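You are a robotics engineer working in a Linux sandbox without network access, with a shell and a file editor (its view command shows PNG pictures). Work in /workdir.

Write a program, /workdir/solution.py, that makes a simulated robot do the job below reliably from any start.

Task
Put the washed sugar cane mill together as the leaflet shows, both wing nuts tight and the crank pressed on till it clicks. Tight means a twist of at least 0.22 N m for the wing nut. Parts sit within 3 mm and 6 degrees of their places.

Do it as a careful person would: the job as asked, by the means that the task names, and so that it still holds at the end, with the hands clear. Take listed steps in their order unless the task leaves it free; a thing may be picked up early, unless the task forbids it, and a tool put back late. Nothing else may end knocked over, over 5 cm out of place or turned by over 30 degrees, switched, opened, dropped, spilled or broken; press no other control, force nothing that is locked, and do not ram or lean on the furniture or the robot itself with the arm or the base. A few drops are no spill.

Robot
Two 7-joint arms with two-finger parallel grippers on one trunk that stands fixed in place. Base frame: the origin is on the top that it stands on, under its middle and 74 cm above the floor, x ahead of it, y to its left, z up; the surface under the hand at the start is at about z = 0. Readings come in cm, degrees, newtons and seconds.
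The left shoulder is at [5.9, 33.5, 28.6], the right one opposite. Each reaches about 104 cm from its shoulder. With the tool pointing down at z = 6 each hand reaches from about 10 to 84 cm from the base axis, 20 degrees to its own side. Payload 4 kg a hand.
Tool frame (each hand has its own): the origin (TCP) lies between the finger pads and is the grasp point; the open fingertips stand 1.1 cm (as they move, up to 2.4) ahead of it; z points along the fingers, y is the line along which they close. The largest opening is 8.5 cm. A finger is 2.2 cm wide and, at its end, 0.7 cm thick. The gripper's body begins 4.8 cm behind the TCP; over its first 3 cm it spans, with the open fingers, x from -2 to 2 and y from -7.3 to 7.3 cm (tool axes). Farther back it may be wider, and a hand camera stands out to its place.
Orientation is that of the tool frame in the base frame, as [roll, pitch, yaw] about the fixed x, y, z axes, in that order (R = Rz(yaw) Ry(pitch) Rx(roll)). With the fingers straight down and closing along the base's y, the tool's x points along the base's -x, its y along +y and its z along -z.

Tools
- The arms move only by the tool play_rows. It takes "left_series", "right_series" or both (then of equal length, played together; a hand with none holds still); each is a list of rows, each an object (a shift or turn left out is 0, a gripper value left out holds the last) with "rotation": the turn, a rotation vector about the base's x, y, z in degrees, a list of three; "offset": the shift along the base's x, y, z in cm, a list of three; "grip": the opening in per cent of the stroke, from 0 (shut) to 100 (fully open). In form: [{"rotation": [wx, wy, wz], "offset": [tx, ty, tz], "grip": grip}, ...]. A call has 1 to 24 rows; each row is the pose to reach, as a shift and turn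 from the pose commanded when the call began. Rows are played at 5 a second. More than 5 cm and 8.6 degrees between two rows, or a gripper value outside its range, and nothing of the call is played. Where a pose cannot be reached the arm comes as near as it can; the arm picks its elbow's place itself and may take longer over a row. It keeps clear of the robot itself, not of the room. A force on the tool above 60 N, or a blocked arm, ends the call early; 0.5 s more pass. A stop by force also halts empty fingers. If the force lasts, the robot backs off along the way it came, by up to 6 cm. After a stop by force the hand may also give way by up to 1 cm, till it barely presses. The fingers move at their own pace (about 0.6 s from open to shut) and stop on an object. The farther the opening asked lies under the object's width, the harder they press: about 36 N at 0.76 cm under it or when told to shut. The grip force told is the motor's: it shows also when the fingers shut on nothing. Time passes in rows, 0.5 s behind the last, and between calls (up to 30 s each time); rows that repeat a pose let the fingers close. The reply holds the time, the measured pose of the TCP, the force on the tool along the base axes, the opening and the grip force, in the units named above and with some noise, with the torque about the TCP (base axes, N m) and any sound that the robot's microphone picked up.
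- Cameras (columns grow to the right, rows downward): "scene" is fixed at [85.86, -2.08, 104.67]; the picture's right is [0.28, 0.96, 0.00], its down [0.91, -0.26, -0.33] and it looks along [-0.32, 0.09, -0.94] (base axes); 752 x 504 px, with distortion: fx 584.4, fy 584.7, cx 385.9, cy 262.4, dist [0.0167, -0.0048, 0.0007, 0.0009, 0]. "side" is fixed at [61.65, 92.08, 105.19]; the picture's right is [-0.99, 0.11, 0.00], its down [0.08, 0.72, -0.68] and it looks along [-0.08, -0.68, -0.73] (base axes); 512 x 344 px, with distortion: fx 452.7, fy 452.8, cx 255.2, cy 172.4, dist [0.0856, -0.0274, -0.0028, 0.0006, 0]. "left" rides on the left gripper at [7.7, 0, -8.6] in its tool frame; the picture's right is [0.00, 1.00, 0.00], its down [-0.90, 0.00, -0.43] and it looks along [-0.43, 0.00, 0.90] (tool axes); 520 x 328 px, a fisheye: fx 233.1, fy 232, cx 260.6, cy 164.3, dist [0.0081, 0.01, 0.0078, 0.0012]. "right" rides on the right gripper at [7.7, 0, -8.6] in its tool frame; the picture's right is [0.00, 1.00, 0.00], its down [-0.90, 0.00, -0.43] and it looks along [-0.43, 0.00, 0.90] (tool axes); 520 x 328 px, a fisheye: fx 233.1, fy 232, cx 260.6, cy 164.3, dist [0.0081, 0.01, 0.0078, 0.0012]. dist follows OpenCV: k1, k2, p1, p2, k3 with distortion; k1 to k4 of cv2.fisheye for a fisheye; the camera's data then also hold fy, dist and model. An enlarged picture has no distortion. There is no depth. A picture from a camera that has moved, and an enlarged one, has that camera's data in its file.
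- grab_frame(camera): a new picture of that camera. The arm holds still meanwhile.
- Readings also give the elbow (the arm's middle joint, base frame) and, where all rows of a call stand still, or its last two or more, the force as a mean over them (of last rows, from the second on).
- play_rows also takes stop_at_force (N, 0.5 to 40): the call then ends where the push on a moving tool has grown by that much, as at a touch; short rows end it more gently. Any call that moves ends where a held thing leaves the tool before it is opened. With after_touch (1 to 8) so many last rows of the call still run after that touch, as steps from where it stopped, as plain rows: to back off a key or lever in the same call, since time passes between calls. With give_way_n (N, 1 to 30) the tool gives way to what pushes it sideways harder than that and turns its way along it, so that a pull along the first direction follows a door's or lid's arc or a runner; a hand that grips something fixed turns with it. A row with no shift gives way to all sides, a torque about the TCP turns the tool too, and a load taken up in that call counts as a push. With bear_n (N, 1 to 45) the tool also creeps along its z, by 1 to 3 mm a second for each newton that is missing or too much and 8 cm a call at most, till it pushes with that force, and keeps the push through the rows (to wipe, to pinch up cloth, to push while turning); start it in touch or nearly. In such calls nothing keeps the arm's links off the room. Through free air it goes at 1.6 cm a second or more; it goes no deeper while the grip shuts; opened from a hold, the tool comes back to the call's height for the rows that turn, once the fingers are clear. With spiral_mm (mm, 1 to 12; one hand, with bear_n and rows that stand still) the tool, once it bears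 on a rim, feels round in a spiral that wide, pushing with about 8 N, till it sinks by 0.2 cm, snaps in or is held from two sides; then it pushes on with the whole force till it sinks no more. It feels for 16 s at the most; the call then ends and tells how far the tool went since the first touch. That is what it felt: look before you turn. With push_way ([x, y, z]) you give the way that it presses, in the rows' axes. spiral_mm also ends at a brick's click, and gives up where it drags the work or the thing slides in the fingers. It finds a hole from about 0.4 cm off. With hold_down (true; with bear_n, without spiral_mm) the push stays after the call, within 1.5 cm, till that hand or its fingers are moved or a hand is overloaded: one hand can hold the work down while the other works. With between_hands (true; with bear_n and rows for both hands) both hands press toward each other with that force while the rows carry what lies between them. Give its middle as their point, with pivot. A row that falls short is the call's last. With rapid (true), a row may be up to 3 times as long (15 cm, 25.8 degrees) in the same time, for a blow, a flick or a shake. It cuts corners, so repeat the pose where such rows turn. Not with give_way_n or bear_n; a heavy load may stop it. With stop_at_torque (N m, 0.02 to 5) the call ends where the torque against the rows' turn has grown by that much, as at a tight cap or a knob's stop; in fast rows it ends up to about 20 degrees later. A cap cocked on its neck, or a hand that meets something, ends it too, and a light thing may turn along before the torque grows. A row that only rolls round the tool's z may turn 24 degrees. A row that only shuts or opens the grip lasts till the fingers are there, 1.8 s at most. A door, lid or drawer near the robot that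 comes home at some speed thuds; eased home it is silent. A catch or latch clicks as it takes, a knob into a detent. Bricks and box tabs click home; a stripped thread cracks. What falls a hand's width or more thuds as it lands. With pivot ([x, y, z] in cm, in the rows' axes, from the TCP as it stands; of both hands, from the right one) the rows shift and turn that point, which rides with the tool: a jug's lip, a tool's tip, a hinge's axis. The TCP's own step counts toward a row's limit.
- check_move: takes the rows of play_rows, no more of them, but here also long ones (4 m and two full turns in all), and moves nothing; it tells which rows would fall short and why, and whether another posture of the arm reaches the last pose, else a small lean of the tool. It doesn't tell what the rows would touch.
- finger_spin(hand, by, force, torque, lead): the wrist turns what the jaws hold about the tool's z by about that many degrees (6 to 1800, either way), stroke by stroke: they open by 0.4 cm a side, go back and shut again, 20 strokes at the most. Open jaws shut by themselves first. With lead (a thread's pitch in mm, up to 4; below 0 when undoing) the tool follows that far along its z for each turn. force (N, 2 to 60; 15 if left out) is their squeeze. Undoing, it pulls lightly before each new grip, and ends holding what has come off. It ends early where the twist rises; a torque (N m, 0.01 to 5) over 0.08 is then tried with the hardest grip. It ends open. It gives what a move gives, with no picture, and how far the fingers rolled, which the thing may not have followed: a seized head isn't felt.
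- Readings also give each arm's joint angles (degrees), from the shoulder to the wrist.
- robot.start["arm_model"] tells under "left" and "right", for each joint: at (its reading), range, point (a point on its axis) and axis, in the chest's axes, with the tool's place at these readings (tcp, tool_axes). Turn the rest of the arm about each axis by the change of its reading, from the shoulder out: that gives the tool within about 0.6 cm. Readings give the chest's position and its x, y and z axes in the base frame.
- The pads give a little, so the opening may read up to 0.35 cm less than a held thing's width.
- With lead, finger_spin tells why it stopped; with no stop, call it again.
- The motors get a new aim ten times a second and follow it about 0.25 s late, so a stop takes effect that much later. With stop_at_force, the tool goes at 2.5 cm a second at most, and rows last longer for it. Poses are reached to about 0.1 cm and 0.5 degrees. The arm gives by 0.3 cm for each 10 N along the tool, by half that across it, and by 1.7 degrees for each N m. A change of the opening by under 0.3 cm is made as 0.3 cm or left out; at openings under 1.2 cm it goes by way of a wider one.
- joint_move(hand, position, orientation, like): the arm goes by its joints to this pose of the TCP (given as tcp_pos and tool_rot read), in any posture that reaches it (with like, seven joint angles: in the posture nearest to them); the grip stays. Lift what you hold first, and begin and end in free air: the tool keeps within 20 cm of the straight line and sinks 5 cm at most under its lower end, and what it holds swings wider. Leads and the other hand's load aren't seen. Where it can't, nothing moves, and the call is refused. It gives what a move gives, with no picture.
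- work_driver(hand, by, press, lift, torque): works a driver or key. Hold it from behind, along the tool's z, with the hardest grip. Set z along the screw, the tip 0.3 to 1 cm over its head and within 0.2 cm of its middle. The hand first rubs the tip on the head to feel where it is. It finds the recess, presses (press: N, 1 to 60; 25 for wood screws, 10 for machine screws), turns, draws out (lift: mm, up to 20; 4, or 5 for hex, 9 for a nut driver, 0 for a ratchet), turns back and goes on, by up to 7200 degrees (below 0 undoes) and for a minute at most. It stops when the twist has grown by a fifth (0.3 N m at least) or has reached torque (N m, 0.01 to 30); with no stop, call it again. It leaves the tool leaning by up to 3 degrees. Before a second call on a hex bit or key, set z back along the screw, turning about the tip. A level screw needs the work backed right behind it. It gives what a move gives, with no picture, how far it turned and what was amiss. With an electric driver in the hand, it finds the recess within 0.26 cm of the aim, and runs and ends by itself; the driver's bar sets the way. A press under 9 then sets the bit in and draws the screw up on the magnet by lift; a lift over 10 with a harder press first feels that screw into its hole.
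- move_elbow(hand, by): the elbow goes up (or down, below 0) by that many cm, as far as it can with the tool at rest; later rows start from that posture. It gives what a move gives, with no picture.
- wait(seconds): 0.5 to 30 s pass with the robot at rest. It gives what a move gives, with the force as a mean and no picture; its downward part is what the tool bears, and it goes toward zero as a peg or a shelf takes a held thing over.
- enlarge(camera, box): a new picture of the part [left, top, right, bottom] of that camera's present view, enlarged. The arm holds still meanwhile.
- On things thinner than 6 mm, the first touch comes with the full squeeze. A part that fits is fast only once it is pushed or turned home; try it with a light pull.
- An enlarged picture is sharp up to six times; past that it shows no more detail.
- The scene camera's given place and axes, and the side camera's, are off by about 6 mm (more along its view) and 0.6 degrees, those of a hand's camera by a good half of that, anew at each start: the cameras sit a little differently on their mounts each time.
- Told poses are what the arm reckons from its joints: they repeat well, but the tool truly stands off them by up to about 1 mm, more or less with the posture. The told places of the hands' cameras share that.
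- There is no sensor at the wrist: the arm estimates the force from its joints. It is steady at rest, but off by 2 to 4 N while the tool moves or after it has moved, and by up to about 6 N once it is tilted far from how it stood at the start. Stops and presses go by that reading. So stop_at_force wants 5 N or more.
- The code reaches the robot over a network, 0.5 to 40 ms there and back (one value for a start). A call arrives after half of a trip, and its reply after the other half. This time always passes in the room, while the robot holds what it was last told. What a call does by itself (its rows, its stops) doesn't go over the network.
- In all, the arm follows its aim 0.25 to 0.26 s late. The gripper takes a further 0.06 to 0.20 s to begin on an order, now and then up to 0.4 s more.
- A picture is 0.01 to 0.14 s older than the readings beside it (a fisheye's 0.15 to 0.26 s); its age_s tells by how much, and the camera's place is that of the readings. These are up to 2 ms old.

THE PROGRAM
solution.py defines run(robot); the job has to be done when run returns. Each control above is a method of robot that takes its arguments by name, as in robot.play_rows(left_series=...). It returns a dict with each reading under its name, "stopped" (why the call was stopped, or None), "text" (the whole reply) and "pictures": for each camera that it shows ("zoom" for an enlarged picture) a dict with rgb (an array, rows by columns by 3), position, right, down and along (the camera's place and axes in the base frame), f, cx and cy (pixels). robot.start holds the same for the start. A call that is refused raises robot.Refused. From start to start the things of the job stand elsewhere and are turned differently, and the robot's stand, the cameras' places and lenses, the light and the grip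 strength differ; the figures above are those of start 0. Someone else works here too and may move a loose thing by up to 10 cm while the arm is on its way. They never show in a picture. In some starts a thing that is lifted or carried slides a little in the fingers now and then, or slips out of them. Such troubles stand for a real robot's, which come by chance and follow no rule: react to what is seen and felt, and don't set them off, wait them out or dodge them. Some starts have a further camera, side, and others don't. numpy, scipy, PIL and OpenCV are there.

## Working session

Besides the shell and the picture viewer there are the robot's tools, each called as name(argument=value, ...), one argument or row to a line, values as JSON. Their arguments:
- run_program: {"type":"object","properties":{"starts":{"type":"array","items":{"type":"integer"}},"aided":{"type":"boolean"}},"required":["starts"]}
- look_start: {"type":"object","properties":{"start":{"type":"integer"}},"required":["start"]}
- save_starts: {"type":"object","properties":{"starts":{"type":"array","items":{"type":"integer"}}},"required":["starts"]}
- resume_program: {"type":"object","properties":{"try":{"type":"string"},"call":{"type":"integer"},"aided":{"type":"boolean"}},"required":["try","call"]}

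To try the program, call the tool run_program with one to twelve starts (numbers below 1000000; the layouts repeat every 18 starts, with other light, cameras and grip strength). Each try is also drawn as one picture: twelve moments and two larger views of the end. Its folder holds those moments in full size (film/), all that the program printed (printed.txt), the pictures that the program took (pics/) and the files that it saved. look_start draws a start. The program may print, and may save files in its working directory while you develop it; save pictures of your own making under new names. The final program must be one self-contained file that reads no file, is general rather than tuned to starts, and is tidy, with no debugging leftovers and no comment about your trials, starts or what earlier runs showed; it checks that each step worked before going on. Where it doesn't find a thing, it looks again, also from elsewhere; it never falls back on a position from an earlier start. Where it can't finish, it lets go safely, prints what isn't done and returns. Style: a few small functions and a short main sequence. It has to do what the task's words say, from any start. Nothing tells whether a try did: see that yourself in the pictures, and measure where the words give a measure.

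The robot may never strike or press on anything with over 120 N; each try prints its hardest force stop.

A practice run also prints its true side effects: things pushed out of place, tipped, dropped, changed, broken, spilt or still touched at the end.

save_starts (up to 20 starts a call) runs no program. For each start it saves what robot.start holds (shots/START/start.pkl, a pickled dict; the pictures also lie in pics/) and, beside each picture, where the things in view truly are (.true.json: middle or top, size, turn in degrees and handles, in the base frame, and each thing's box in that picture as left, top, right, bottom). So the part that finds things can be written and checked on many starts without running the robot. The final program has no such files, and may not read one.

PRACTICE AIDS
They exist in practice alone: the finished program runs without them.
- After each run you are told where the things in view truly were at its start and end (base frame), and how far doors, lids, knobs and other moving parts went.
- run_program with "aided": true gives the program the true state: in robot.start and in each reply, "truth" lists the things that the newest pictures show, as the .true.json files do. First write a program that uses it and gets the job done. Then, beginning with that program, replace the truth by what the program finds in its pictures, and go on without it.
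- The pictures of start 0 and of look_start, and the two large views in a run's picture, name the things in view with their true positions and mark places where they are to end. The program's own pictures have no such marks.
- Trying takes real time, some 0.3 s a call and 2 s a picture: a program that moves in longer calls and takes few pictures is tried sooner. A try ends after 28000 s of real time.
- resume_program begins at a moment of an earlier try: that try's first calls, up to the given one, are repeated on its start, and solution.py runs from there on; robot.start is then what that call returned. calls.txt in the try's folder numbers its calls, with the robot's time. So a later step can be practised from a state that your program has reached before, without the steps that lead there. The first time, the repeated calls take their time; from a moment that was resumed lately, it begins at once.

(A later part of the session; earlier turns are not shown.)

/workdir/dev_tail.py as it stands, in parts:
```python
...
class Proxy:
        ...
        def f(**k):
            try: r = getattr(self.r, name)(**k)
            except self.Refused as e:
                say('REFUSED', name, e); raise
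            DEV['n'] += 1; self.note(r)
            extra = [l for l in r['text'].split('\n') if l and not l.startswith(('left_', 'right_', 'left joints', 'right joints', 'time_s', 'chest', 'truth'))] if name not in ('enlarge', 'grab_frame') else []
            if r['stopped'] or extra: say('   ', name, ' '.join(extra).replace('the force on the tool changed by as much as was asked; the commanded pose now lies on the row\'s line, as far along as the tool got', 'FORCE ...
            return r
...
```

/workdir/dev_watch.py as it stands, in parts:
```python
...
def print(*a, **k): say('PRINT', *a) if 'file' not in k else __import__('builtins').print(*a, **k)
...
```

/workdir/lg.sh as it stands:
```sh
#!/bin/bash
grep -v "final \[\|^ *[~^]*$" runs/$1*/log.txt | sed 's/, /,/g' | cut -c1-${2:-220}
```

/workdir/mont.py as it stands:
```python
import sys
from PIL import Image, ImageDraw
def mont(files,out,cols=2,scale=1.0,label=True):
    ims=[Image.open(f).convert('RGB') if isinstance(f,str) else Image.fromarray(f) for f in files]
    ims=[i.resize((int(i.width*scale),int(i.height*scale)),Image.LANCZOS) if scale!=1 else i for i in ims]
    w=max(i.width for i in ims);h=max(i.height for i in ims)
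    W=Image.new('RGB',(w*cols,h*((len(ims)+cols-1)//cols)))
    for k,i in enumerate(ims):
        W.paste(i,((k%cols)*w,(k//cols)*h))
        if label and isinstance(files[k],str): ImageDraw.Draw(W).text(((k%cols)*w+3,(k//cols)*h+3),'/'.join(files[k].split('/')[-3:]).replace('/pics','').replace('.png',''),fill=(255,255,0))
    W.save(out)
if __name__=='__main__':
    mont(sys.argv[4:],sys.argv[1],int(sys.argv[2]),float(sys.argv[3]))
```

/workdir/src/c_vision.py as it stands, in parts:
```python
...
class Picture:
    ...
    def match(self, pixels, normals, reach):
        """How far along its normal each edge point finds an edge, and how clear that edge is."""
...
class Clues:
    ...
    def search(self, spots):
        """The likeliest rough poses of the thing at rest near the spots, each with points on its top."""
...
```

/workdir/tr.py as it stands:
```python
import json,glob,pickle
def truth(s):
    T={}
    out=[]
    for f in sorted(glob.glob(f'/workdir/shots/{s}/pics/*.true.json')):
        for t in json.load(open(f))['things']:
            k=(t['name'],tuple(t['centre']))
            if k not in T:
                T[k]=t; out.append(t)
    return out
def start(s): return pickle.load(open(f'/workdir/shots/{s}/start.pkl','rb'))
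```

```bash
cd /workdir && ./lg.sh 037_start66 260 | awk -F'[][ ]' '$2>=505 && $2<=615'; echo; ./lg.sh 037_start72 260 | awk -F'[][ ]' '$2>=295 && $2<=385'
```

```text
[507 723s]     move_elbow left hand out of reach,approached as far as the arm can: row 1
[510 727s]     play_rows stopped in row 16 (left hand): the torque grew by the amount asked; the commanded pose is now the measured one
[510 727s] stopped [5.16,1.83,13.83,0.2,0.9,139.2] F [-1.5,-0.7,0.8] T [0.02,-0.43,-0.14] w 0.38 roll 25.0 elbow 1.6 792.2
[511 728s] tight True [5.17,1.83,13.83,0.2,0.8,137.3] F [-1.8,-1.0,1.1] T [0.29,-0.27,0.38] w 0.45 roll 27.0 elbow 1.6 793.4
[511 728s] let go at [5.17,1.83,13.83,0.2,0.8,137.3] z 13.83 force [-1.8,-1.0,1.1]
[515 731s]    seen_in ['wing nut'] moved [0.02,-0.03,-0.1,-0.8,-0.9,0.7] share 0.76 fig 111 err [-0.01,-0.01,-0.09] yaw -68.5/-69.0 tilt 1.3/0 (call 515)
[515 731s] CHECKPOINT tight
[520 735s] sightings wing nut [(2.75,0.76),(2.74,0.75),(1.62,0.37),(1.36,0.32),(1.34,0.33),(1.16,0.25)] err [0.0,-0.02,0.03] yaw -52.0/-52.0 tilt 90.5/90 (call 520)
[520 748s] plan wing nut right grip 5 final False pick [75.0,65.0,47.0,-0.0,67.0,127.0] put [50.0,62.0,56.0,-0.0,62.0,-10.0] [46.53,17.56,0.76]
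[528 757s]    <genexpr> ['wing nut'] moved [0.05,-0.03,-0.04,0.1,0.1,0.3] share 0.46 fig 113 err [-0.06,-0.03,-0.01] yaw -51.6/-52.0 tilt 90.6/90 (call 528)
[528 757s]    <genexpr> ['wing nut'] moved [0.05,-0.03,-0.04,-31.5,0.0,0.6] share 0.45 fig 114 err [-0.06,-0.03,-0.01] yaw -51.7/-52.0 tilt 90.6/90 (call 528)
[528 757s]    grasp ['wing nut'] moved [0.0,-0.02,-0.03,0.4,-0.1,0.1] share 0.83 fig 115 err [-0.07,-0.01,-0.04] yaw -51.6/-52.0 tilt 90.4/90 (call 528)
[531 759s]    shut to 2.13 [-0.9,-1.1,0.9]
[532 760s] taken wing nut width 2.13 force 34.6 [-0.8,-1.3,-0.8] in hand [0.47,-0.0,0.06,0.0,-15.4,0.0]
[533 761s]     play_rows stopped in row 5 (right hand): the held thing left the tool; the commanded pose is now the measured one
[533 761s] PRINT fit_part: the wing nut has left the fingers
[541 767s] sightings wing nut [] 
[546 779s] sightings wing nut [(2.87,0.81),(2.86,0.81),(2.6,0.75),(2.14,0.62),(2.09,0.61),(1.96,0.58)] err [0.02,-0.03,0.06] yaw -153.8/29.0 tilt 90.0/90 (call 546)
[551 785s] sightings wing nut [(2.87,0.81),(2.66,0.73),(1.7,0.41),(1.37,0.31),(1.21,0.28),(1.07,0.19)] err [0.0,-0.03,0.03] yaw -150.4/29.0 tilt 89.4/90 (call 551)
[551 790s] plan wing nut left grip 14 final False pick [28.0,41.0,121.0,-21.0,46.0,-13.0] put [-39.0,54.0,121.0,44.0,55.0,-97.0] [32.75,36.06,0.35]
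[554 793s]     move_elbow left hand out of reach,approached as far as the arm can: row 1
[557 796s]    <genexpr> ['wing nut'] moved [-0.01,-0.02,0.02,-0.6,0.5,0.4] share 0.78 fig 117 err [0.02,-0.03,0.04] yaw -150.1/29.0 tilt 89.9/90 (call 557)
[557 797s]    <genexpr> ['wing nut'] moved [-0.01,-0.02,0.02,34.9,0.6,0.6] share 0.78 fig 118 err [0.02,-0.03,0.04] yaw -150.2/29.0 tilt 89.9/90 (call 557)
[557 797s]    grasp ['wing nut'] moved [-0.04,0.06,-0.05,0.5,0.2,0.1] share 0.82 fig 119 err [-0.01,-0.09,-0.0] yaw -150.2/29.0 tilt 90.1/90 (call 557)
[560 799s]    shut to 0.0 [0.3,-0.4,2.7]
[562 800s] PRINT fit_part: the wing nut is not between the fingers
[567 806s] sightings wing nut [(2.95,0.86),(2.93,0.84),(1.7,0.44),(1.64,0.43),(1.26,0.3),(1.22,0.26)] err [0.0,-0.02,0.01] yaw -156.2/23.0 tilt 91.6/90 (call 567)
[567 809s] plan wing nut left grip 14 final False pick [31.0,40.0,124.0,-27.0,43.0,-14.0] put [-25.0,52.0,110.0,29.0,62.0,-106.0] [33.0,35.99,0.35]
[572 812s]    <genexpr> ['wing nut'] moved [0.01,0.0,0.0,2.2,-0.9,-0.6] share 0.76 fig 121 err [-0.01,-0.01,0.01] yaw -156.5/23.0 tilt 90.8/90 (call 572)
[572 813s]    <genexpr> ['wing nut'] moved [0.01,0.0,0.0,32.6,-1.0,-1.1] share 0.76 fig 122 err [-0.01,-0.01,0.01] yaw -156.4/23.0 tilt 90.7/90 (call 572)
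[572 813s]    grasp ['wing nut'] moved [-0.05,0.05,-0.05,0.6,-0.3,-0.2] share 0.79 fig 123 err [-0.03,-0.08,-0.04] yaw -156.5/23.0 tilt 90.4/90 (call 572)
[575 815s]    shut to 0.0 [0.0,0.0,3.1]
[577 815s] PRINT fit_part: the wing nut is not between the fingers
[582 822s] sightings wing nut [(2.91,0.86),(2.86,0.83),(2.06,0.47),(1.65,0.43),(1.37,0.32),(1.26,0.29)] err [0.08,-0.02,0.03] yaw -154.4/25.0 tilt 90.3/90 (call 582)
[582 827s] plan wing nut left grip 14 final False pick [15.0,35.0,130.0,-13.0,29.0,-13.0] put [-25.0,49.0,90.0,6.0,55.0,16.0] [46.53,16.44,0.76]
[587 832s]    <genexpr> ['wing nut'] moved [-0.0,0.0,0.01,0.6,-0.1,-0.1] share 0.8 fig 125 err [0.07,-0.02,0.04] yaw -154.4/25.0 tilt 90.2/90 (call 587)
[587 832s]    <genexpr> ['wing nut'] moved [-0.0,0.0,0.01,31.9,-0.1,-0.2] share 0.8 fig 126 err [0.08,-0.02,0.04] yaw -154.4/25.0 tilt 90.2/90 (call 587)
[587 833s]    grasp ['wing nut'] moved [-0.01,0.04,-0.04,0.4,-0.0,-0.0] share 0.82 fig 127 err [0.04,-0.05,-0.0] yaw -154.4/25.0 tilt 90.1/90 (call 587)
[590 835s]    shut to 2.06 [-1.3,0.1,8.5]
[591 836s] taken wing nut width 2.06 force 34.5 [-1.6,-1.1,-0.7] in hand [0.55,0.14,0.11,4.2,-16.2,-1.0]
[595 841s] let go at [10.54,-14.46,0.91,81.3,-38.3,-13.3] z 0.91 force [-3.0,-0.3,5.7]
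[602 848s] sightings wing nut [(2.55,0.72),(2.53,0.71),(2.27,0.62),(1.76,0.4),(1.75,0.4),(1.55,0.33)] err [-0.01,-0.0,0.02] yaw 131.9/-48.0 tilt 90.5/90 (call 602)
[602 851s] plan wing nut left grip 2 final False pick [-20.0,42.0,106.0,-1.0,32.0,-61.0] put [9.0,70.0,77.0,-44.0,86.0,155.0] [47.75,17.44,0.35]
[607 855s]    <genexpr> ['wing nut'] moved [-0.0,0.02,-0.05,23.0,-0.2,-0.6] share 0.79 fig 129 err [-0.03,0.01,-0.04] yaw 131.3/-48.0 tilt 90.4/90 (call 607)
[607 855s]    <genexpr> ['wing nut'] moved [-0.0,0.02,-0.05,15.5,-0.2,-0.5] share 0.79 fig 130 err [-0.03,0.01,-0.03] yaw 131.3/-48.0 tilt 90.4/90 (call 607)
[607 856s]    grasp ['wing nut'] moved [-0.04,-0.0,-0.07,-0.3,0.0,0.1] share 0.84 fig 131 err [-0.06,-0.02,-0.1] yaw 131.4/-48.0 tilt 90.4/90 (call 607)
[610 858s]    shut to 3.53 [-1.7,0.3,2.8]
[611 858s] taken wing nut width 3.53 force 33.9 [-0.6,-1.2,-0.3] in hand [-0.0,0.51,0.08,19.0,-0.0,-0.0]
[613 862s]     move_elbow left hand out of reach,approached as far as the arm can: row 1
[615 865s]     move_elbow left hand out of reach,approached as far as the arm can: row 1

[298 499s]    seen_in ['top plate'] moved [-0.01,-0.02,0.14,1.1,0.3,0.3] share 0.79 fig 79 err [-0.04,0.03,0.12] yaw 117.0/117.0 tilt 1.1/0 (call 294)
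[298 499s] CHECKPOINT plate
[306 504s] sightings wing nut [(2.72,0.86),(1.13,0.27),(1.01,0.25),(0.94,0.16),(0.9,0.19),(0.9,0.18)] err [-0.09,-0.01,-0.0] yaw 37.7/38.0 tilt 90.3/90 (call 306)
[306 517s] plan wing nut left grip 9 final False pick [3.0,32.0,134.0,-16.0,24.0,-20.0] put [-19.0,49.0,88.0,-5.0,54.0,-15.0] [49.5,17.11,0.76]
[311 522s]    <genexpr> ['wing nut'] moved [0.0,-0.0,0.0,-0.2,-0.3,-0.0] share 0.79 fig 81 err [-0.08,-0.02,-0.0] yaw 37.8/38.0 tilt 90.0/90 (call 311)
[311 522s]    <genexpr> ['wing nut'] moved [0.0,-0.0,0.0,37.0,-0.3,-0.1] share 0.79 fig 82 err [-0.08,-0.02,-0.0] yaw 37.8/38.0 tilt 90.0/90 (call 311)
[311 522s]    grasp ['wing nut'] moved [-0.0,-0.02,-0.03,-0.1,-0.1,-0.2] share 0.8 fig 83 err [-0.1,-0.03,-0.03] yaw 37.6/38.0 tilt 89.9/90 (call 311)
[314 524s]    shut to 2.07 [0.3,2.3,-1.2]
[315 525s]     play_rows stopped in row 3 (left hand): the held thing left the tool; the commanded pose is now the measured one
[315 525s] PRINT fit_part: the wing nut has left the fingers
[320 530s] sightings wing nut [(2.36,0.58),(2.35,0.58),(1.71,0.35),(1.58,0.32),(1.24,0.23),(0.91,0.17)] err [-0.04,0.05,0.03] yaw 39.4/43.0 tilt 90.1/90 (call 315)
[320 540s] plan wing nut left grip 9 final False pick [5.0,33.0,131.0,-15.0,26.0,-21.0] put [-19.0,49.0,88.0,-5.0,54.0,-15.0] [49.5,17.11,0.76]
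[325 546s]    <genexpr> ['wing nut'] moved [0.0,-0.06,-0.04,-18.5,-0.4,3.2] share 0.61 fig 85 err [0.02,0.01,-0.0] yaw 42.6/43.0 tilt 90.2/90 (call 325)
[325 547s]    <genexpr> ['wing nut'] moved [0.0,-0.06,-0.04,-22.9,-0.5,3.2] share 0.61 fig 86 err [0.02,0.01,-0.0] yaw 42.6/43.0 tilt 90.2/90 (call 325)
[325 547s]    grasp ['wing nut'] moved [-0.0,-0.02,-0.03,-0.4,-0.0,0.0] share 0.86 fig 87 err [0.01,-0.0,-0.03] yaw 42.6/43.0 tilt 90.2/90 (call 325)
[328 549s]    shut to 2.13 [0.4,0.5,0.9]
[329 550s] taken wing nut width 2.13 force 40.0 [-0.6,2.4,-1.3] in hand [0.64,-0.0,0.12,0.0,-21.1,0.0]
[333 554s] let go at [14.32,-11.04,0.9,73.7,-81.9,-102.9] z 0.93 force [-1.3,4.0,4.2]
[340 559s] sightings wing nut [(2.46,0.67),(2.44,0.66),(2.43,0.66),(1.73,0.39),(1.28,0.27),(1.07,0.24)] err [-0.05,0.03,-0.05] yaw -1.2/0.0 tilt 90.3/89 (call 333)
[340 563s] plan wing nut left grip 2 final False pick [-22.0,44.0,101.0,1.0,35.0,69.0] put [8.0,72.0,72.0,-45.0,87.0,152.0] [49.75,16.44,0.35]
[343 566s]     move_elbow left hand out of reach,approached as far as the arm can: row 1
[346 568s]    <genexpr> ['wing nut'] moved [-0.01,-0.06,-0.0,-22.0,0.1,1.9] share 0.71 fig 89 err [-0.01,0.04,0.05] yaw 0.8/0.0 tilt 90.7/90 (call 346)
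[346 569s]    <genexpr> ['wing nut'] moved [-0.01,-0.06,-0.0,-17.5,0.1,1.9] share 0.71 fig 90 err [-0.01,0.04,0.05] yaw 0.8/0.0 tilt 90.7/90 (call 346)
[346 570s]    grasp ['wing nut'] moved [-0.06,0.0,-0.1,0.8,-0.2,-0.3] share 0.81 fig 91 err [-0.01,0.09,-0.05] yaw 0.4/0.0 tilt 90.5/90 (call 346)
[349 571s]    shut to 3.51 [-2.6,2.3,0.9]
[350 572s] taken wing nut width 3.51 force 39.3 [0.2,1.4,0.6] in hand [0.0,-0.51,0.08,-19.0,0.0,-0.0]
[352 575s]     move_elbow left hand out of reach,approached as far as the arm can: row 1
[355 577s]     play_rows stopped in row 6 (left hand): the held thing left the tool; the commanded pose is now the measured one
[355 577s] SLIDE wing nut [-1.87,1.04,-3.51] down in tool [-0.9,-0.0,0.5] at [50.0,17.0,2.0] -44.0 19 set_down
[355 577s] let go at [13.66,-10.92,0.25,17.2,-35.1,-161.7] z 0.28 force [1.3,2.9,-0.6]
[360 579s]     move_elbow left hand out of reach,approached as far as the arm can: row 1
[363 582s] sightings wing nut [(0.83,0.26),(0.82,0.33),(0.82,0.26),(0.72,0.2),(0.71,0.21),(0.62,0.17)] err [-0.07,0.03,0.21] yaw -30.7/-43.0 tilt 49.0/0 (call 363)
[368 588s] sightings wing nut [(2.39,0.83),(2.11,0.73),(2.1,0.76),(1.89,0.69),(1.58,0.49),(1.57,0.53)] err [0.11,0.02,0.01] yaw 137.4/-43.0 tilt 0.4/0 (call 368)
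[373 591s] sightings wing nut [(2.35,0.81),(1.84,0.59),(1.5,0.47),(1.36,0.47),(0.87,0.2),(0.84,0.15)] err [0.02,0.03,0.0] yaw 137.0/-43.0 tilt 0.6/0 (call 373)
[373 593s] plan wing nut left grip 0 final True pick [-17.0,42.0,102.0,1.0,36.0,26.0] put [-48.0,39.0,74.0,0.0,67.0,6.0] [43.39,-7.86,14.43]
[376 594s]     move_elbow left hand out of reach,approached as far as the arm can: row 1
[379 596s]    <genexpr> ['wing nut'] moved [-0.0,0.02,-0.1,-0.0,0.4,0.1] share 0.7 fig 93 err [0.02,0.04,-0.1] yaw 137.1/-43.0 tilt 0.4/0 (call 379)
[379 596s]    <genexpr> ['wing nut'] moved [-0.0,0.02,-0.1,-0.0,0.4,0.1] share 0.7 fig 94 err [0.02,0.04,-0.1] yaw 137.1/-43.0 tilt 0.4/0 (call 379)
[379 596s]    grasp ['wing nut'] moved [-0.0,0.01,-0.01,0.2,0.2,-0.1] share 0.7 fig 95 err [0.02,0.05,-0.11] yaw 137.0/-43.0 tilt 0.6/0 (call 379)
[382 598s]    shut to 0.39 [-1.8,2.0,-0.4]
[384 599s]    held wing nut moved [-0.0,-0.0,-0.0] [-0.14,-0.02,0.0] fig 96 toolerr [-0.16,-0.05,0.15] bias -0.36 err [0.0,0.04,-0.15] yaw -42.9/-43.0 tilt 0.9/0 (call 384)
[385 600s] taken wing nut width 0.39 force 36.4 [-0.4,1.7,-1.5] in hand [-0.14,-0.02,0.0,-0.0,-0.0,-0.0]
```

```bash
cd /workdir && ./lg.sh 037_start70 330 | grep -i "nut" | head -24; ./lg.sh 037_start70 330 | awk -F'[][ ]' '$2>=355 && $2<=420' | head -40; ls runs/037_start70 | head -20; ls runs/037_start70/pics | wc -l
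```

```text
[69 217s] sightings wing nut [(2.86,0.85),(2.86,0.85),(2.64,0.78),(2.13,0.59),(2.1,0.58),(2.09,0.6)] err [0.39,0.0,-0.04] yaw 124.8/125.0 tilt 89.9/90 (call 69)
[69 217s] merit wing nut 2.86
[69 252s] sightings wing nut [(2.64,0.78),(2.16,0.63),(2.13,0.59),(2.09,0.6),(2.03,0.64),(1.88,0.55)] err [0.32,0.02,0.06] yaw -153.5/-157.0 tilt 89.8/90 (call 69)
[69 252s] merit wing nut 2.64
[357 526s] sightings wing nut [(1.0,0.3),(1.0,0.28),(0.99,0.3),(0.96,0.24),(0.81,0.22),(0.79,0.2)] err [-0.11,-0.36,-0.29] yaw 175.0/135.0 tilt 179.9/104 (call 151)
[362 534s] sightings wing nut [(1.54,0.53),(1.37,0.34),(1.01,0.24),(0.98,0.29),(0.9,0.19),(0.54,0.41)] err [0.23,-0.12,-0.09] yaw -171.1/135.0 tilt 49.0/104 (call 362)
[367 540s] sightings wing nut [(1.05,0.26),(0.95,0.26),(0.87,0.23),(0.81,0.2),(0.74,0.17),(0.72,0.16)] err [0.23,-0.01,-0.1] yaw -174.2/135.0 tilt 49.0/104 (call 367)
[378 562s] sightings wing nut [(1.53,0.55),(1.39,0.5),(1.31,0.43),(1.3,0.46),(1.26,0.43),(0.23,0.08)] err [0.35,0.18,0.51] yaw -3.3/125.0 tilt 48.9/90 (call 150)
[383 567s] sightings wing nut [(0.97,0.3),(0.92,0.27),(0.92,0.23),(0.9,0.21),(0.82,0.22),(0.82,0.21)] err [-0.35,0.27,0.32] yaw -6.1/125.0 tilt 0.7/90 (call 150)
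[388 574s] sightings wing nut [(1.86,0.64),(1.77,0.68),(1.64,0.55),(1.51,0.65),(1.46,0.52),(1.32,0.48)] err [0.19,-0.04,0.51] yaw 20.0/125.0 tilt 49.0/90 (call 150)
[393 578s] sightings wing nut [(0.96,0.28),(0.93,0.29),(0.9,0.28),(0.87,0.23),(0.81,0.22),(0.79,0.21)] err [-0.22,0.26,0.31] yaw -5.2/125.0 tilt 179.8/90 (call 150)
[400 584s] sightings wing nut [(0.45,0.03),(0.38,0.02),(0.38,0.01),(0.37,0.03),(0.3,0.02),(-0.14,0.04)] err [-20.58,-49.41,-0.19] yaw -88.5/-157.0 tilt 49.0/90 (call 400)
[405 588s] sightings wing nut [(1.76,0.54),(1.56,0.5),(1.46,0.43),(1.44,0.41),(1.35,0.4),(1.26,0.35)] err [-52.67,-79.69,-0.2] yaw 60.4/-157.0 tilt 49.0/90 (call 405)
[416 699s] sightings wing nut [(1.2,0.49),(1.12,0.37),(1.1,0.48),(0.95,0.39),(0.92,0.24),(0.54,0.27)] err [-46.4,-6.69,-0.2] yaw -49.5/-157.0 tilt 49.0/90 (call 416)
[423 704s] sightings wing nut [(1.36,0.41),(1.32,0.41),(1.14,0.39),(1.12,0.38),(0.9,0.27),(0.6,0.44)] err [-43.87,-75.8,-0.2] yaw 113.9/-157.0 tilt 49.0/90 (call 423)
[428 710s] sightings wing nut [(0.54,0.06),(0.47,0.05),(0.47,0.06),(0.46,0.07),(0.44,0.08),(0.4,0.05)] err [-52.46,-67.22,-0.39] yaw -80.0/-157.0 tilt 180.0/90 (call 428)
[434 714s] sightings wing nut [] 
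[444 721s] sightings wing nut [(1.25,0.38),(1.16,0.29),(0.9,0.23),(0.59,0.21),(0.31,0.34),(0.24,0.04)] err [-51.5,-15.77,-0.19] yaw -173.7/-157.0 tilt 49.0/90 (call 444)
[454 789s] sightings wing nut [(1.24,0.42),(1.12,0.38),(0.95,0.36),(0.83,0.28),(0.58,0.12),(0.54,0.13)] err [-51.96,-7.44,-0.18] yaw -133.2/-157.0 tilt 49.0/90 (call 454)
[462 835s] sightings wing nut [(0.56,0.08),(0.52,0.11),(0.45,0.08),(0.37,0.06),(0.36,0.06),(0.23,0.12)] err [-23.05,-77.71,-0.19] yaw 144.5/-157.0 tilt 49.0/90 (call 462)
[467 841s] sightings wing nut [(0.87,0.27),(0.56,0.07),(0.46,0.04),(0.36,0.03),(0.27,0.04),(0.13,0.09)] err [-13.55,-60.65,0.6] yaw 113.2/-157.0 tilt 49.0/90 (call 467)
[472 843s] sightings wing nut [] 
[479 850s] sightings wing nut [(0.42,0.03),(0.38,0.01),(0.37,0.02),(0.36,0.0),(0.35,0.02),(0.29,0.01)] err [-25.59,-8.4,-0.19] yaw 120.0/-157.0 tilt 49.0/90 (call 479)
[484 855s] sightings wing nut [(1.74,0.57),(1.62,0.57),(1.54,0.52),(1.33,0.47),(1.33,0.58),(1.29,0.49)] err [0.62,-0.21,-0.1] yaw 179.7/135.0 tilt 48.9/104 (call 484)
[357 526s] sightings wing nut [(1.0,0.3),(1.0,0.28),(0.99,0.3),(0.96,0.24),(0.81,0.22),(0.79,0.2)] err [-0.11,-0.36,-0.29] yaw 175.0/135.0 tilt 179.9/104 (call 151)
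[362 534s] sightings wing nut [(1.54,0.53),(1.37,0.34),(1.01,0.24),(0.98,0.29),(0.9,0.19),(0.54,0.41)] err [0.23,-0.12,-0.09] yaw -171.1/135.0 tilt 49.0/104 (call 362)
[367 540s] sightings wing nut [(1.05,0.26),(0.95,0.26),(0.87,0.23),(0.81,0.2),(0.74,0.17),(0.72,0.16)] err [0.23,-0.01,-0.1] yaw -174.2/135.0 tilt 49.0/104 (call 367)
[378 562s] sightings wing nut [(1.53,0.55),(1.39,0.5),(1.31,0.43),(1.3,0.46),(1.26,0.43),(0.23,0.08)] err [0.35,0.18,0.51] yaw -3.3/125.0 tilt 48.9/90 (call 150)
[383 567s] sightings wing nut [(0.97,0.3),(0.92,0.27),(0.92,0.23),(0.9,0.21),(0.82,0.22),(0.82,0.21)] err [-0.35,0.27,0.32] yaw -6.1/125.0 tilt 0.7/90 (call 150)
[388 574s] sightings wing nut [(1.86,0.64),(1.77,0.68),(1.64,0.55),(1.51,0.65),(1.46,0.52),(1.32,0.48)] err [0.19,-0.04,0.51] yaw 20.0/125.0 tilt 49.0/90 (call 150)
[393 578s] sightings wing nut [(0.96,0.28),(0.93,0.29),(0.9,0.28),(0.87,0.23),(0.81,0.22),(0.79,0.21)] err [-0.22,0.26,0.31] yaw -5.2/125.0 tilt 179.8/90 (call 150)
[400 584s] sightings wing nut [(0.45,0.03),(0.38,0.02),(0.38,0.01),(0.37,0.03),(0.3,0.02),(-0.14,0.04)] err [-20.58,-49.41,-0.19] yaw -88.5/-157.0 tilt 49.0/90 (call 400)
[405 588s] sightings wing nut [(1.76,0.54),(1.56,0.5),(1.46,0.43),(1.44,0.41),(1.35,0.4),(1.26,0.35)] err [-52.67,-79.69,-0.2] yaw 60.4/-157.0 tilt 49.0/90 (call 405)
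[416 699s] sightings wing nut [(1.2,0.49),(1.12,0.37),(1.1,0.48),(0.95,0.39),(0.92,0.24),(0.54,0.27)] err [-46.4,-6.69,-0.2] yaw -49.5/-157.0 tilt 49.0/90 (call 416)
calls.txt
ck_0069_survey.pkl
ck_0103_pan.pkl
ck_0134_sieve.pkl
ck_0168_roller.pkl
ck_0201_block.pkl
ck_0283_block.pkl
ck_0316_roller.pkl
ck_0349_plate.pkl
ck_1465_end.pkl
d0036_001_cal.jpg
d0057_002_cal.jpg
d0062_003_survey.jpg
d0069_004_survey.jpg
d0069_005_survey.jpg
d0074_006_inspect.jpg
d0079_007_<genexpr>.jpg
d0079_008_<genexpr>.jpg
d0079_009_grasp.jpg
d0084_010_held.jpg
604
```

```bash
cd /workdir && sed -n 400,410p runs/037_start67/calls.txt | cut -c1-400; cat figs.py; cat offline.py; cat t_parts.py | head -60
```

```text
400 619.1 s enlarge
401 620.7 s play_rows
402 623.0 s play_rows
403 624.7 s play_rows
404 626.0 s play_rows
405 630.8 s play_rows
406 632.5 s move_elbow
407 633.9 s play_rows
408 635.3 s play_rows
409 637.5 s play_rows
410 638.2 s play_rows
import sys,glob
from mont import mont
import cv2,numpy as np
run=glob.glob(f'runs/{sys.argv[1]}*')[0]; ims=[]
for n in sys.argv[4:]:
    im=cv2.imread(glob.glob(f'{run}/d*_{int(n):03d}_*.jpg')[0])[...,::-1]
    for k in range(0,im.shape[1],520):
        p=np.ascontiguousarray(im[:520,k:k+520]); cv2.putText(p,n,(4,18),0,.6,(255,255,0),1); ims.append(p)
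mont(ims,'/tmp/a.png',int(sys.argv[2]),float(sys.argv[3]))
import os; os.environ["OPENBLAS_NUM_THREADS"]="1"; os.environ["OMP_NUM_THREADS"]="1"
import glob,pickle,json,sys,os
_main=__name__
__name__='offline'
exec('\n\n'.join(open(f).read() for f in sorted(glob.glob('/workdir/src/[a-z]_*.py')))+open('/workdir/dev_tail.py').read())
from mont import mont
import tr
class Mock:
    def __init__(self,s): self.start=tr.start(s%18)
def set_pose(arm,pose,width=None):
    arm.readings[arm.side+'_tcp_pos']=pose[:3,3].tolist(); arm.readings[arm.side+'_tool_rot']=Rotation.from_matrix(pose[:3,:3]).as_euler('xyz',degrees=True).tolist()
    if width is not None: arm.readings[arm.side+'_gripper_width']=width
def load_ck(f):
    bench,start,n=loads(open(f,'rb').read()); return bench
def load_pic(f,arm=None,width=8.5,mount=np.eye(4)):
    d=json.load(open(f[:-4]+'.json')); d={k:np.array(v) if isinstance(v,list) else v for k,v in d.items()}; d['rgb']=cv2.imread(f)[...,::-1].copy()
    P=Picture(d,mount)
    if arm: P.screens=gripper(P.told@inv(arm.camera),width)[:1]
    return P
def show(pics,items,out='/tmp/a.png',cols=3,scale=1):
    mont([dev_overlay(p,[(s,q,[]) for s,q in items]) for p in pics],out,cols,scale)
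exec(open('/workdir/offline.py').read())
import time,resource
NAMES={'frame':'blue mill frame','leaflet':'cane mill leaflet','wide board':'wide dark parts board','long board':'long dark parts board','juice pan':'juice pan','sieve':'sieve plate','lower roller':'grooved lower roller','drive roller':'fluted drive roller','bearing block':'brass bearing block','top plate':'blue top plate','wing nut':'wing nut','crank':'mill crank'}
for run in sys.argv[1:]:
    run=glob.glob(f'runs/*_start{run}')[-1]; s=int(run.split('start')[1]); T=tr.truth(s%18)
    ck=glob.glob(run+'/ck_*survey.pkl')
    if not ck: continue
    b=load_ck(ck[0]); b.things=b.things[:4]
    fs=[f for f in sorted(glob.glob(run+'/pics/*_zoom.png')) if json.load(open(f[:-4]+'.json'))['position'][2]>80][:9]
    P=Picture(mosaic([load_pic(f).data for f in fs]),b.scene_mount,b.fixtures)
    b.table=table_outline(P)
    out=[]; t0=time.time()
    _s=sightings
    def sightings(*a):
        global last
        last=_s(*a); return last
    for kind in PARTS:
        m=add_best(b,P,kind); th=b.things[-1]
        c=[t for t in T if t['name']==NAMES[kind.name]]
        err=lambda p: min([np.linalg.norm((kind.middle(p)-t['centre'])[:2]) for t in c]+[99])
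        wrong=max([x[0] for x in last if err(x[2])>2]+[0])
        out.append(f"{kind.name.split()[-1][:5]} {'BAD ' if err(th.pose)>1.5 else ''}{m:.1f}/{wrong:.1f}")
    sightings=_s
    print(s,' '.join(out),f'{time.time()-t0:.0f}s',resource.getrusage(resource.RUSAGE_SELF).ru_maxrss//1024,'MB',flush=True)
```

```bash
cd /workdir && ls runs/037_start70/pics | sed -n 60,110p | tr '\n' ' '; python3 - <<'EOF'
import glob,json,cv2,numpy as np
from mont import mont
fs=sorted(glob.glob('runs/037_start70/pics/*_zoom.png'))
sel=[f for f in fs if abs(json.load(open(f[:-4]+'.json'))['position'][1]-45)<25]
print(len(fs),[f.split('/')[-1] for f in sel][:30])
EOF
```

```text
1022_zoom.png 1029_zoom.json 1029_zoom.png 102_zoom.json 102_zoom.png 1034_zoom.json 1034_zoom.png 1039_zoom.json 1039_zoom.png 1046_zoom.json 1046_zoom.png 1051_zoom.json 1051_zoom.png 1056_zoom.json 1056_zoom.png 1059_zoom.json 1059_zoom.png 1060_zoom.json 1060_zoom.png 1061_zoom.json 1061_zoom.png 1062_zoom.json 1062_zoom.png 1063_zoom.json 1063_zoom.png 1064_zoom.json 1064_zoom.png 1065_zoom.json 1065_zoom.png 1066_zoom.json 1066_zoom.png 1067_zoom.json 1067_zoom.png 1072_zoom.json 1072_zoom.png 1077_zoom.json 1077_zoom.png 1082_zoom.json 1082_zoom.png 1090_zoom.json 1090_zoom.png 1096_zoom.json 1096_zoom.png 109_zoom.json 109_zoom.png 1107_zoom.json 1107_zoom.png 1115_zoom.json 1115_zoom.png 1120_zoom.json 1120_zoom.png 298 ['075_zoom.png', '1012_zoom.png', '1017_zoom.png', '1022_zoom.png', '1046_zoom.png', '1051_zoom.png', '1056_zoom.png', '1072_zoom.png', '1077_zoom.png', '1082_zoom.png', '1107_zoom.png', '1136_zoom.png', '1145_zoom.png', '1169_zoom.png', '1175_zoom.png', '1180_zoom.png', '1204_zoom.png', '1209_zoom.png', '1214_zoom.png', '1230_zoom.png', '1235_zoom.png', '1240_zoom.png', '1264_zoom.png',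 '1295_zoom.png', '1304_zoom.png', '1328_zoom.png', '1333_zoom.png', '1338_zoom.png', '1362_zoom.png', '1368_zoom.png']
```

```bash
cd /workdir && python3 - <<'EOF'
import glob,json,cv2,numpy as np
from mont import mont
fs=sorted(glob.glob('runs/037_start70/pics/*_zoom.png'),key=lambda f:int(f.split('/')[-1].split('_')[0]))
fs=[f for f in fs if 350<int(f.split('/')[-1].split('_')[0])<410]
print([f.split('/')[-1] for f in fs])
mont([cv2.imread(f)[...,::-1] for f in fs[:4]],'/tmp/a.png',2,1)
EOF
```

```text
['354_zoom.png', '362_zoom.png', '368_zoom.png', '373_zoom.png', '379_zoom.png', '382_zoom.png', '389_zoom.png', '397_zoom.png', '402_zoom.png', '408_zoom.png']
```

View /tmp/a.png

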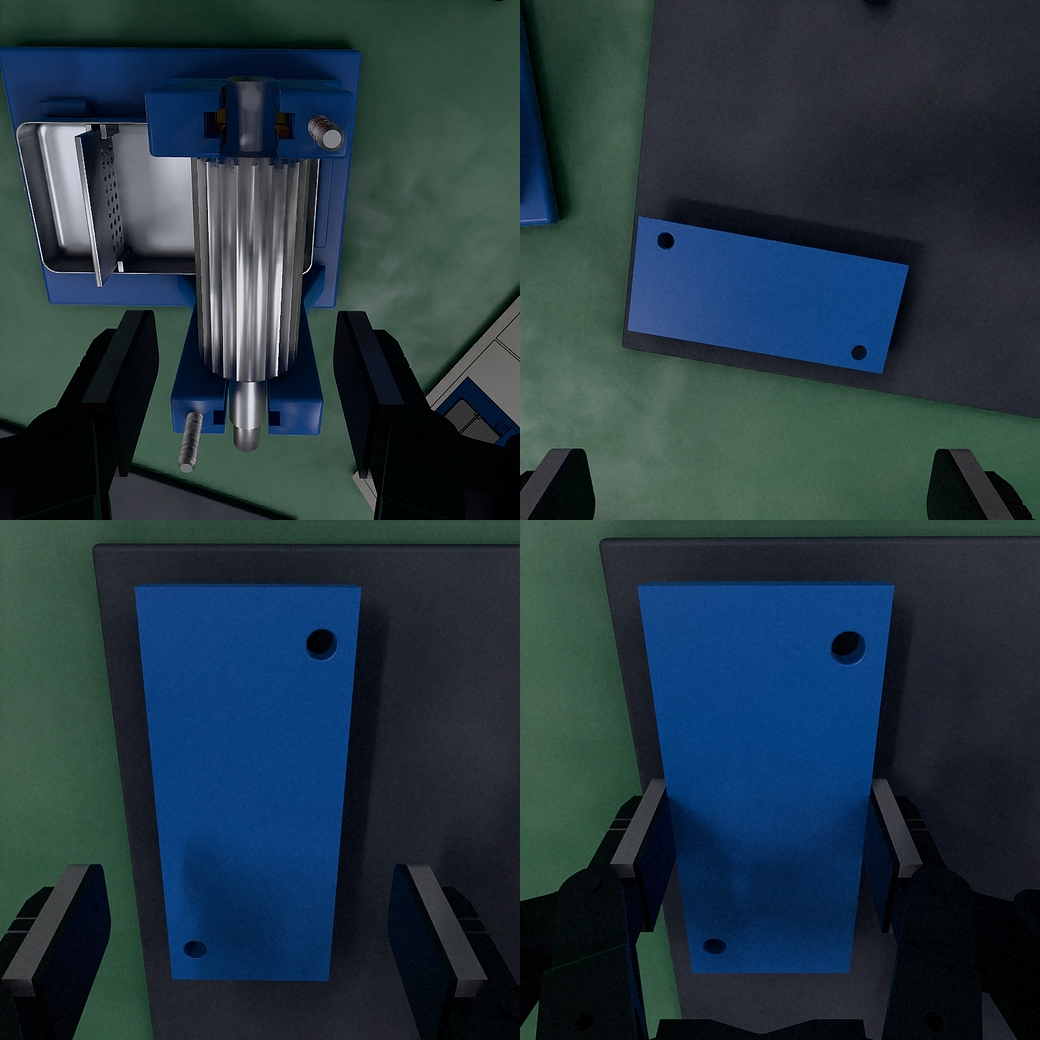

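```bash
cd /workdir && cat > pics.py <<'EOF'
"""pics.py RUN cols scale CALL... : the enlarged pictures taken at or just before these calls"""
import glob,sys,cv2
from mont import mont
run=glob.glob(f'runs/{sys.argv[1]}*')[0]
calls=[int(l.split()[0]) for l in open(run+'/calls.txt') if l.split()[-1]=='enlarge']
fs=sorted(glob.glob(run+'/pics/*_zoom.png'),key=lambda f:int(f.split('/')[-1].split('_')[0]))
def pic_file(c): return fs[max(k for k,x in enumerate(calls) if x<=int(c))]
if __name__=='__main__':
    print(len(calls),len(fs),[pic_file(c).split('/')[-1] for c in sys.argv[4:]])
    mont([cv2.imread(pic_file(c))[...,::-1] for c in sys.argv[4:]],'/tmp/a.png',int(sys.argv[2]),float(sys.argv[3]))
EOF
python3 pics.py 037_start70 2 1 357 362 367 383
```

```text
298 298 ['397_zoom.png', '402_zoom.png', '408_zoom.png', '424_zoom.png']
```

View /tmp/a.png

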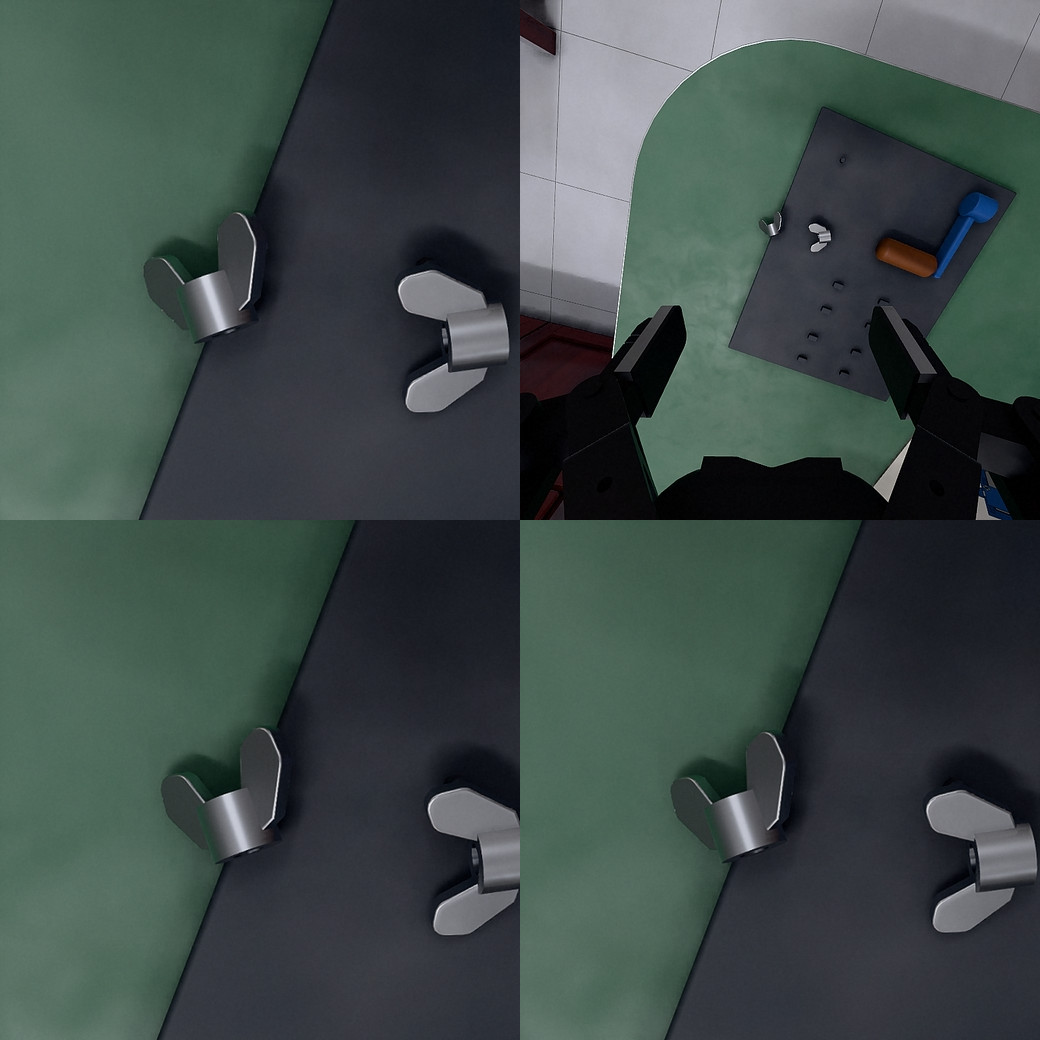

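```bash
cd /workdir && cat > stats.py <<'EOF'
import glob,re,sys,collections
rows=[]
for d in sorted(sum([glob.glob(f'runs/{r}_start*') for r in sys.argv[1:]],[])):
    cur=None; out=[]
    for l in open(d+'/log.txt'):
        m=re.match(r'\[(\d+) \d+s\] plan (.*) (left|right) grip (\d+) final (\w+)',l)
        if m: cur=[m[2].split()[-1][:5]+m[4],'?',int(m[1])]; out.append(cur)
        elif cur:
            if 'shut to' in l and cur[1]=='?': cur[1]=''
            if 'SLIDE' in l:
                v=eval(re.search(r'SLIDE .*?(\[.*?\])',l)[1]); n=sum(x*x for x in v)**.5
                if n>0.27 or 'pan' not in l: cur[1]+=f'~{n:.1f}'
            if 'left the tool' in l: cur[1]+='!LOST'+str(int(l[1:].split()[0])-cur[2])+'r'+re.search(r'row (\d+)',l)[1]
            if 'not between' in l: cur[1]+='!miss'
    print(d[5:],' '.join(c[0]+c[1] for c in out))
EOF
python3 stats.py 029 030 031 032 037
```

```text
029_start36 pan1 sieve0 rolle2 block0 block4 block0 rolle1 plate0 nut12 nut4!miss nut12 nut8 nut10!miss nut5!miss
029_start37 pan1 sieve0 rolle0 block0 block0 rolle1 plate0 nut0 nut12 nut3 crank20!LOST12r17 crank11 crank1!LOST40r7
029_start38 pan0 sieve0 rolle1 rolle1 block0 block0 rolle5 plate0 nut3 nut12 nut3 crank22 crank1
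030_start39 pan5? pan5 sieve1~0.4 rolle2~0.3 block0 block0~0.2 rolle1 plate0~0.7 nut3 nut0 crank22? crank22? crank22? crank22? crank22?
030_start40 pan0~0.3 sieve0 rolle1 block0 block0 rolle1 plate2 nut4 nut3 nut2 nut3? nut3 crank20 crank1~1.7~2.0~2.4~0.4
030_start41 
030_start42 pan0 sieve0 rolle2 block0 block0~0.2 rolle1 plate0 nut4 nut3 nut0? nut0 crank20? crank20? crank20? crank20? crank20?
030_start43 pan0 sieve1 rolle0 block0 block0 rolle1 plate0 nut2? nut2? nut2? nut2? nut2?
030_start44 pan1 sieve0 rolle0 block0!miss block0 block0~0.3 rolle1 plate0 nut3 nut3!LOST14r9 nut3 crank21!LOST10r13 crank30 crank21~0.3 crank0
030_start45 pan1 sieve0 rolle1 block4 block0 block0 rolle1 plate0 nut3 nut3 nut3 crank22~0.4 crank1~0.3~0.2
030_start46 pan5 sieve0 rolle2 block14 block13 block0 block0 rolle1 plate1 nut2!miss nut3? nut3? nut3? nut3?
030_start47 pan11!LOST11r4 pan1 sieve0 rolle1~0.5 block0 block0 rolle5 plate0~0.4 nut3!LOST16r4 nut3 nut4 nut3 nut0~0.2 crank22~0.3 crank1~1.8~2.7~0.2~2.3~1.7
031_start48 pan1
031_start49 pan0 sieve0 rolle1 block0 block0 rolle5 plate0 nut3~0.3
031_start50 pan0~0.9~0.6~0.3 sieve0 rolle1 block0 block0~0.3 rolle1 plate2!LOST11r3~3.0 plate2!LOST13r5 plate0 nut0
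031_start51 pan1 sieve1 rolle1 block0 block0 rolle5 plate1 nut3?!LOST11r1!miss nut0
031_start52 pan1 sieve1 rolle1~0.2 block0 block0~0.2 rolle1 plate0 nut3~0.2
031_start53 
031_start54 pan1~0.3 sieve0~0.6 rolle1 block0 block0 rolle1 plate0~0.6 nut3
031_start55 pan1 sieve0 rolle0 block0 block0 rolle1 plate0 nut4 nut3
031_start56 
032_start57 pan5 sieve1 rolle2 block0 block0 rolle1 plate0 nut3 nut0 crank3
032_start58 pan0 sieve0!LOST11r3 sieve0 rolle1 block0~0.2 block0 rolle1 plate2~0.2 nut3 nut4 nut3~1.8~0.2 nut3!LOST15r3~15.7
032_start59 pan0 sieve1 rolle0 block0 block0 rolle1 plate0 nut4 nut3 nut3 nut3~0.2 crank0
032_start60 pan0 sieve0 rolle5 block0 block0 rolle1 plate1 nut0 nut4 nut3 crank0
032_start61 pan0 sieve0 rolle0~0.5 block0 block0 rolle1 plate0~0.4 nut2 nut3 crank0
032_start62 pan1 sieve0 rolle0 block0 block0 rolle1 plate0 nut3 nut3 nut3 crank0
032_start63 pan1 sieve0 rolle1~0.2 block0 block4~0.2 block0 rolle1 plate1 nut3!LOST17r10 nut0? nut0? nut0? nut0? nut0? nut0?
032_start64 pan5~1.2 sieve0!LOST12r5 sieve0 rolle2 block0 block15 block0 rolle1 plate0~0.2 nut3 nut3~0.2 crank0
032_start65 pan1~1.0~0.3~0.8 sieve1~0.3 rolle1 block0 block0 rolle5 plate1 nut4 nut3 nut3 crank0~0.2
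037_start66 pan1 sieve0!LOST11r4 sieve0 rolle2 block0 block0 rolle5 plate0 nut5 nut2 nut0!LOST12r4 nut0 nut5!LOST13r5 nut14!miss nut14!miss nut14 nut2 nut0 crank0
037_start67 pan0 sieve0~0.5 sieve0 rolle1 block0!LOST12r4 block0 block0 rolle5 plate0 nut4 nut2!LOST12r5
037_start68 pan0 sieve0 rolle1 block0 block0 rolle1 plate2 nut14 nut2 nut0 nut0 crank0
037_start69 pan1 sieve0 rolle1 block0 block0 rolle5 plate0 nut5 nut2 nut0 nut7 nut2 nut0 crank0
037_start70 pan1 sieve0 rolle1 block0 block0!LOST12r4 block13 block0~0.3 rolle1 plate0
037_start71 pan5? pan5? pan9 sieve0 rolle1 block15 block0 block0 rolle1 plate0 nut2 nut2 nut2 nut2 nut2? nut9 nut2 nut0 nut5 nut2 nut0 crank0
037_start72 pan1 sieve0 rolle2 block0~0.2 block0~0.4 rolle1 plate0 nut9!LOST9r3 nut9 nut2!LOST15r6~4.1 nut0 nut5 nut2!miss nut2 nut0 crank0
037_start73 pan1 sieve0 rolle0 block0 block0 rolle1 plate0 nut0 nut14 nut2 nut0 crank0
037_start74 pan0 sieve0 rolle1 block0~0.2 block1~0.2 rolle5 plate1~0.2 nut14 nut2 nut0 nut7 nut2 nut0 crank0
```

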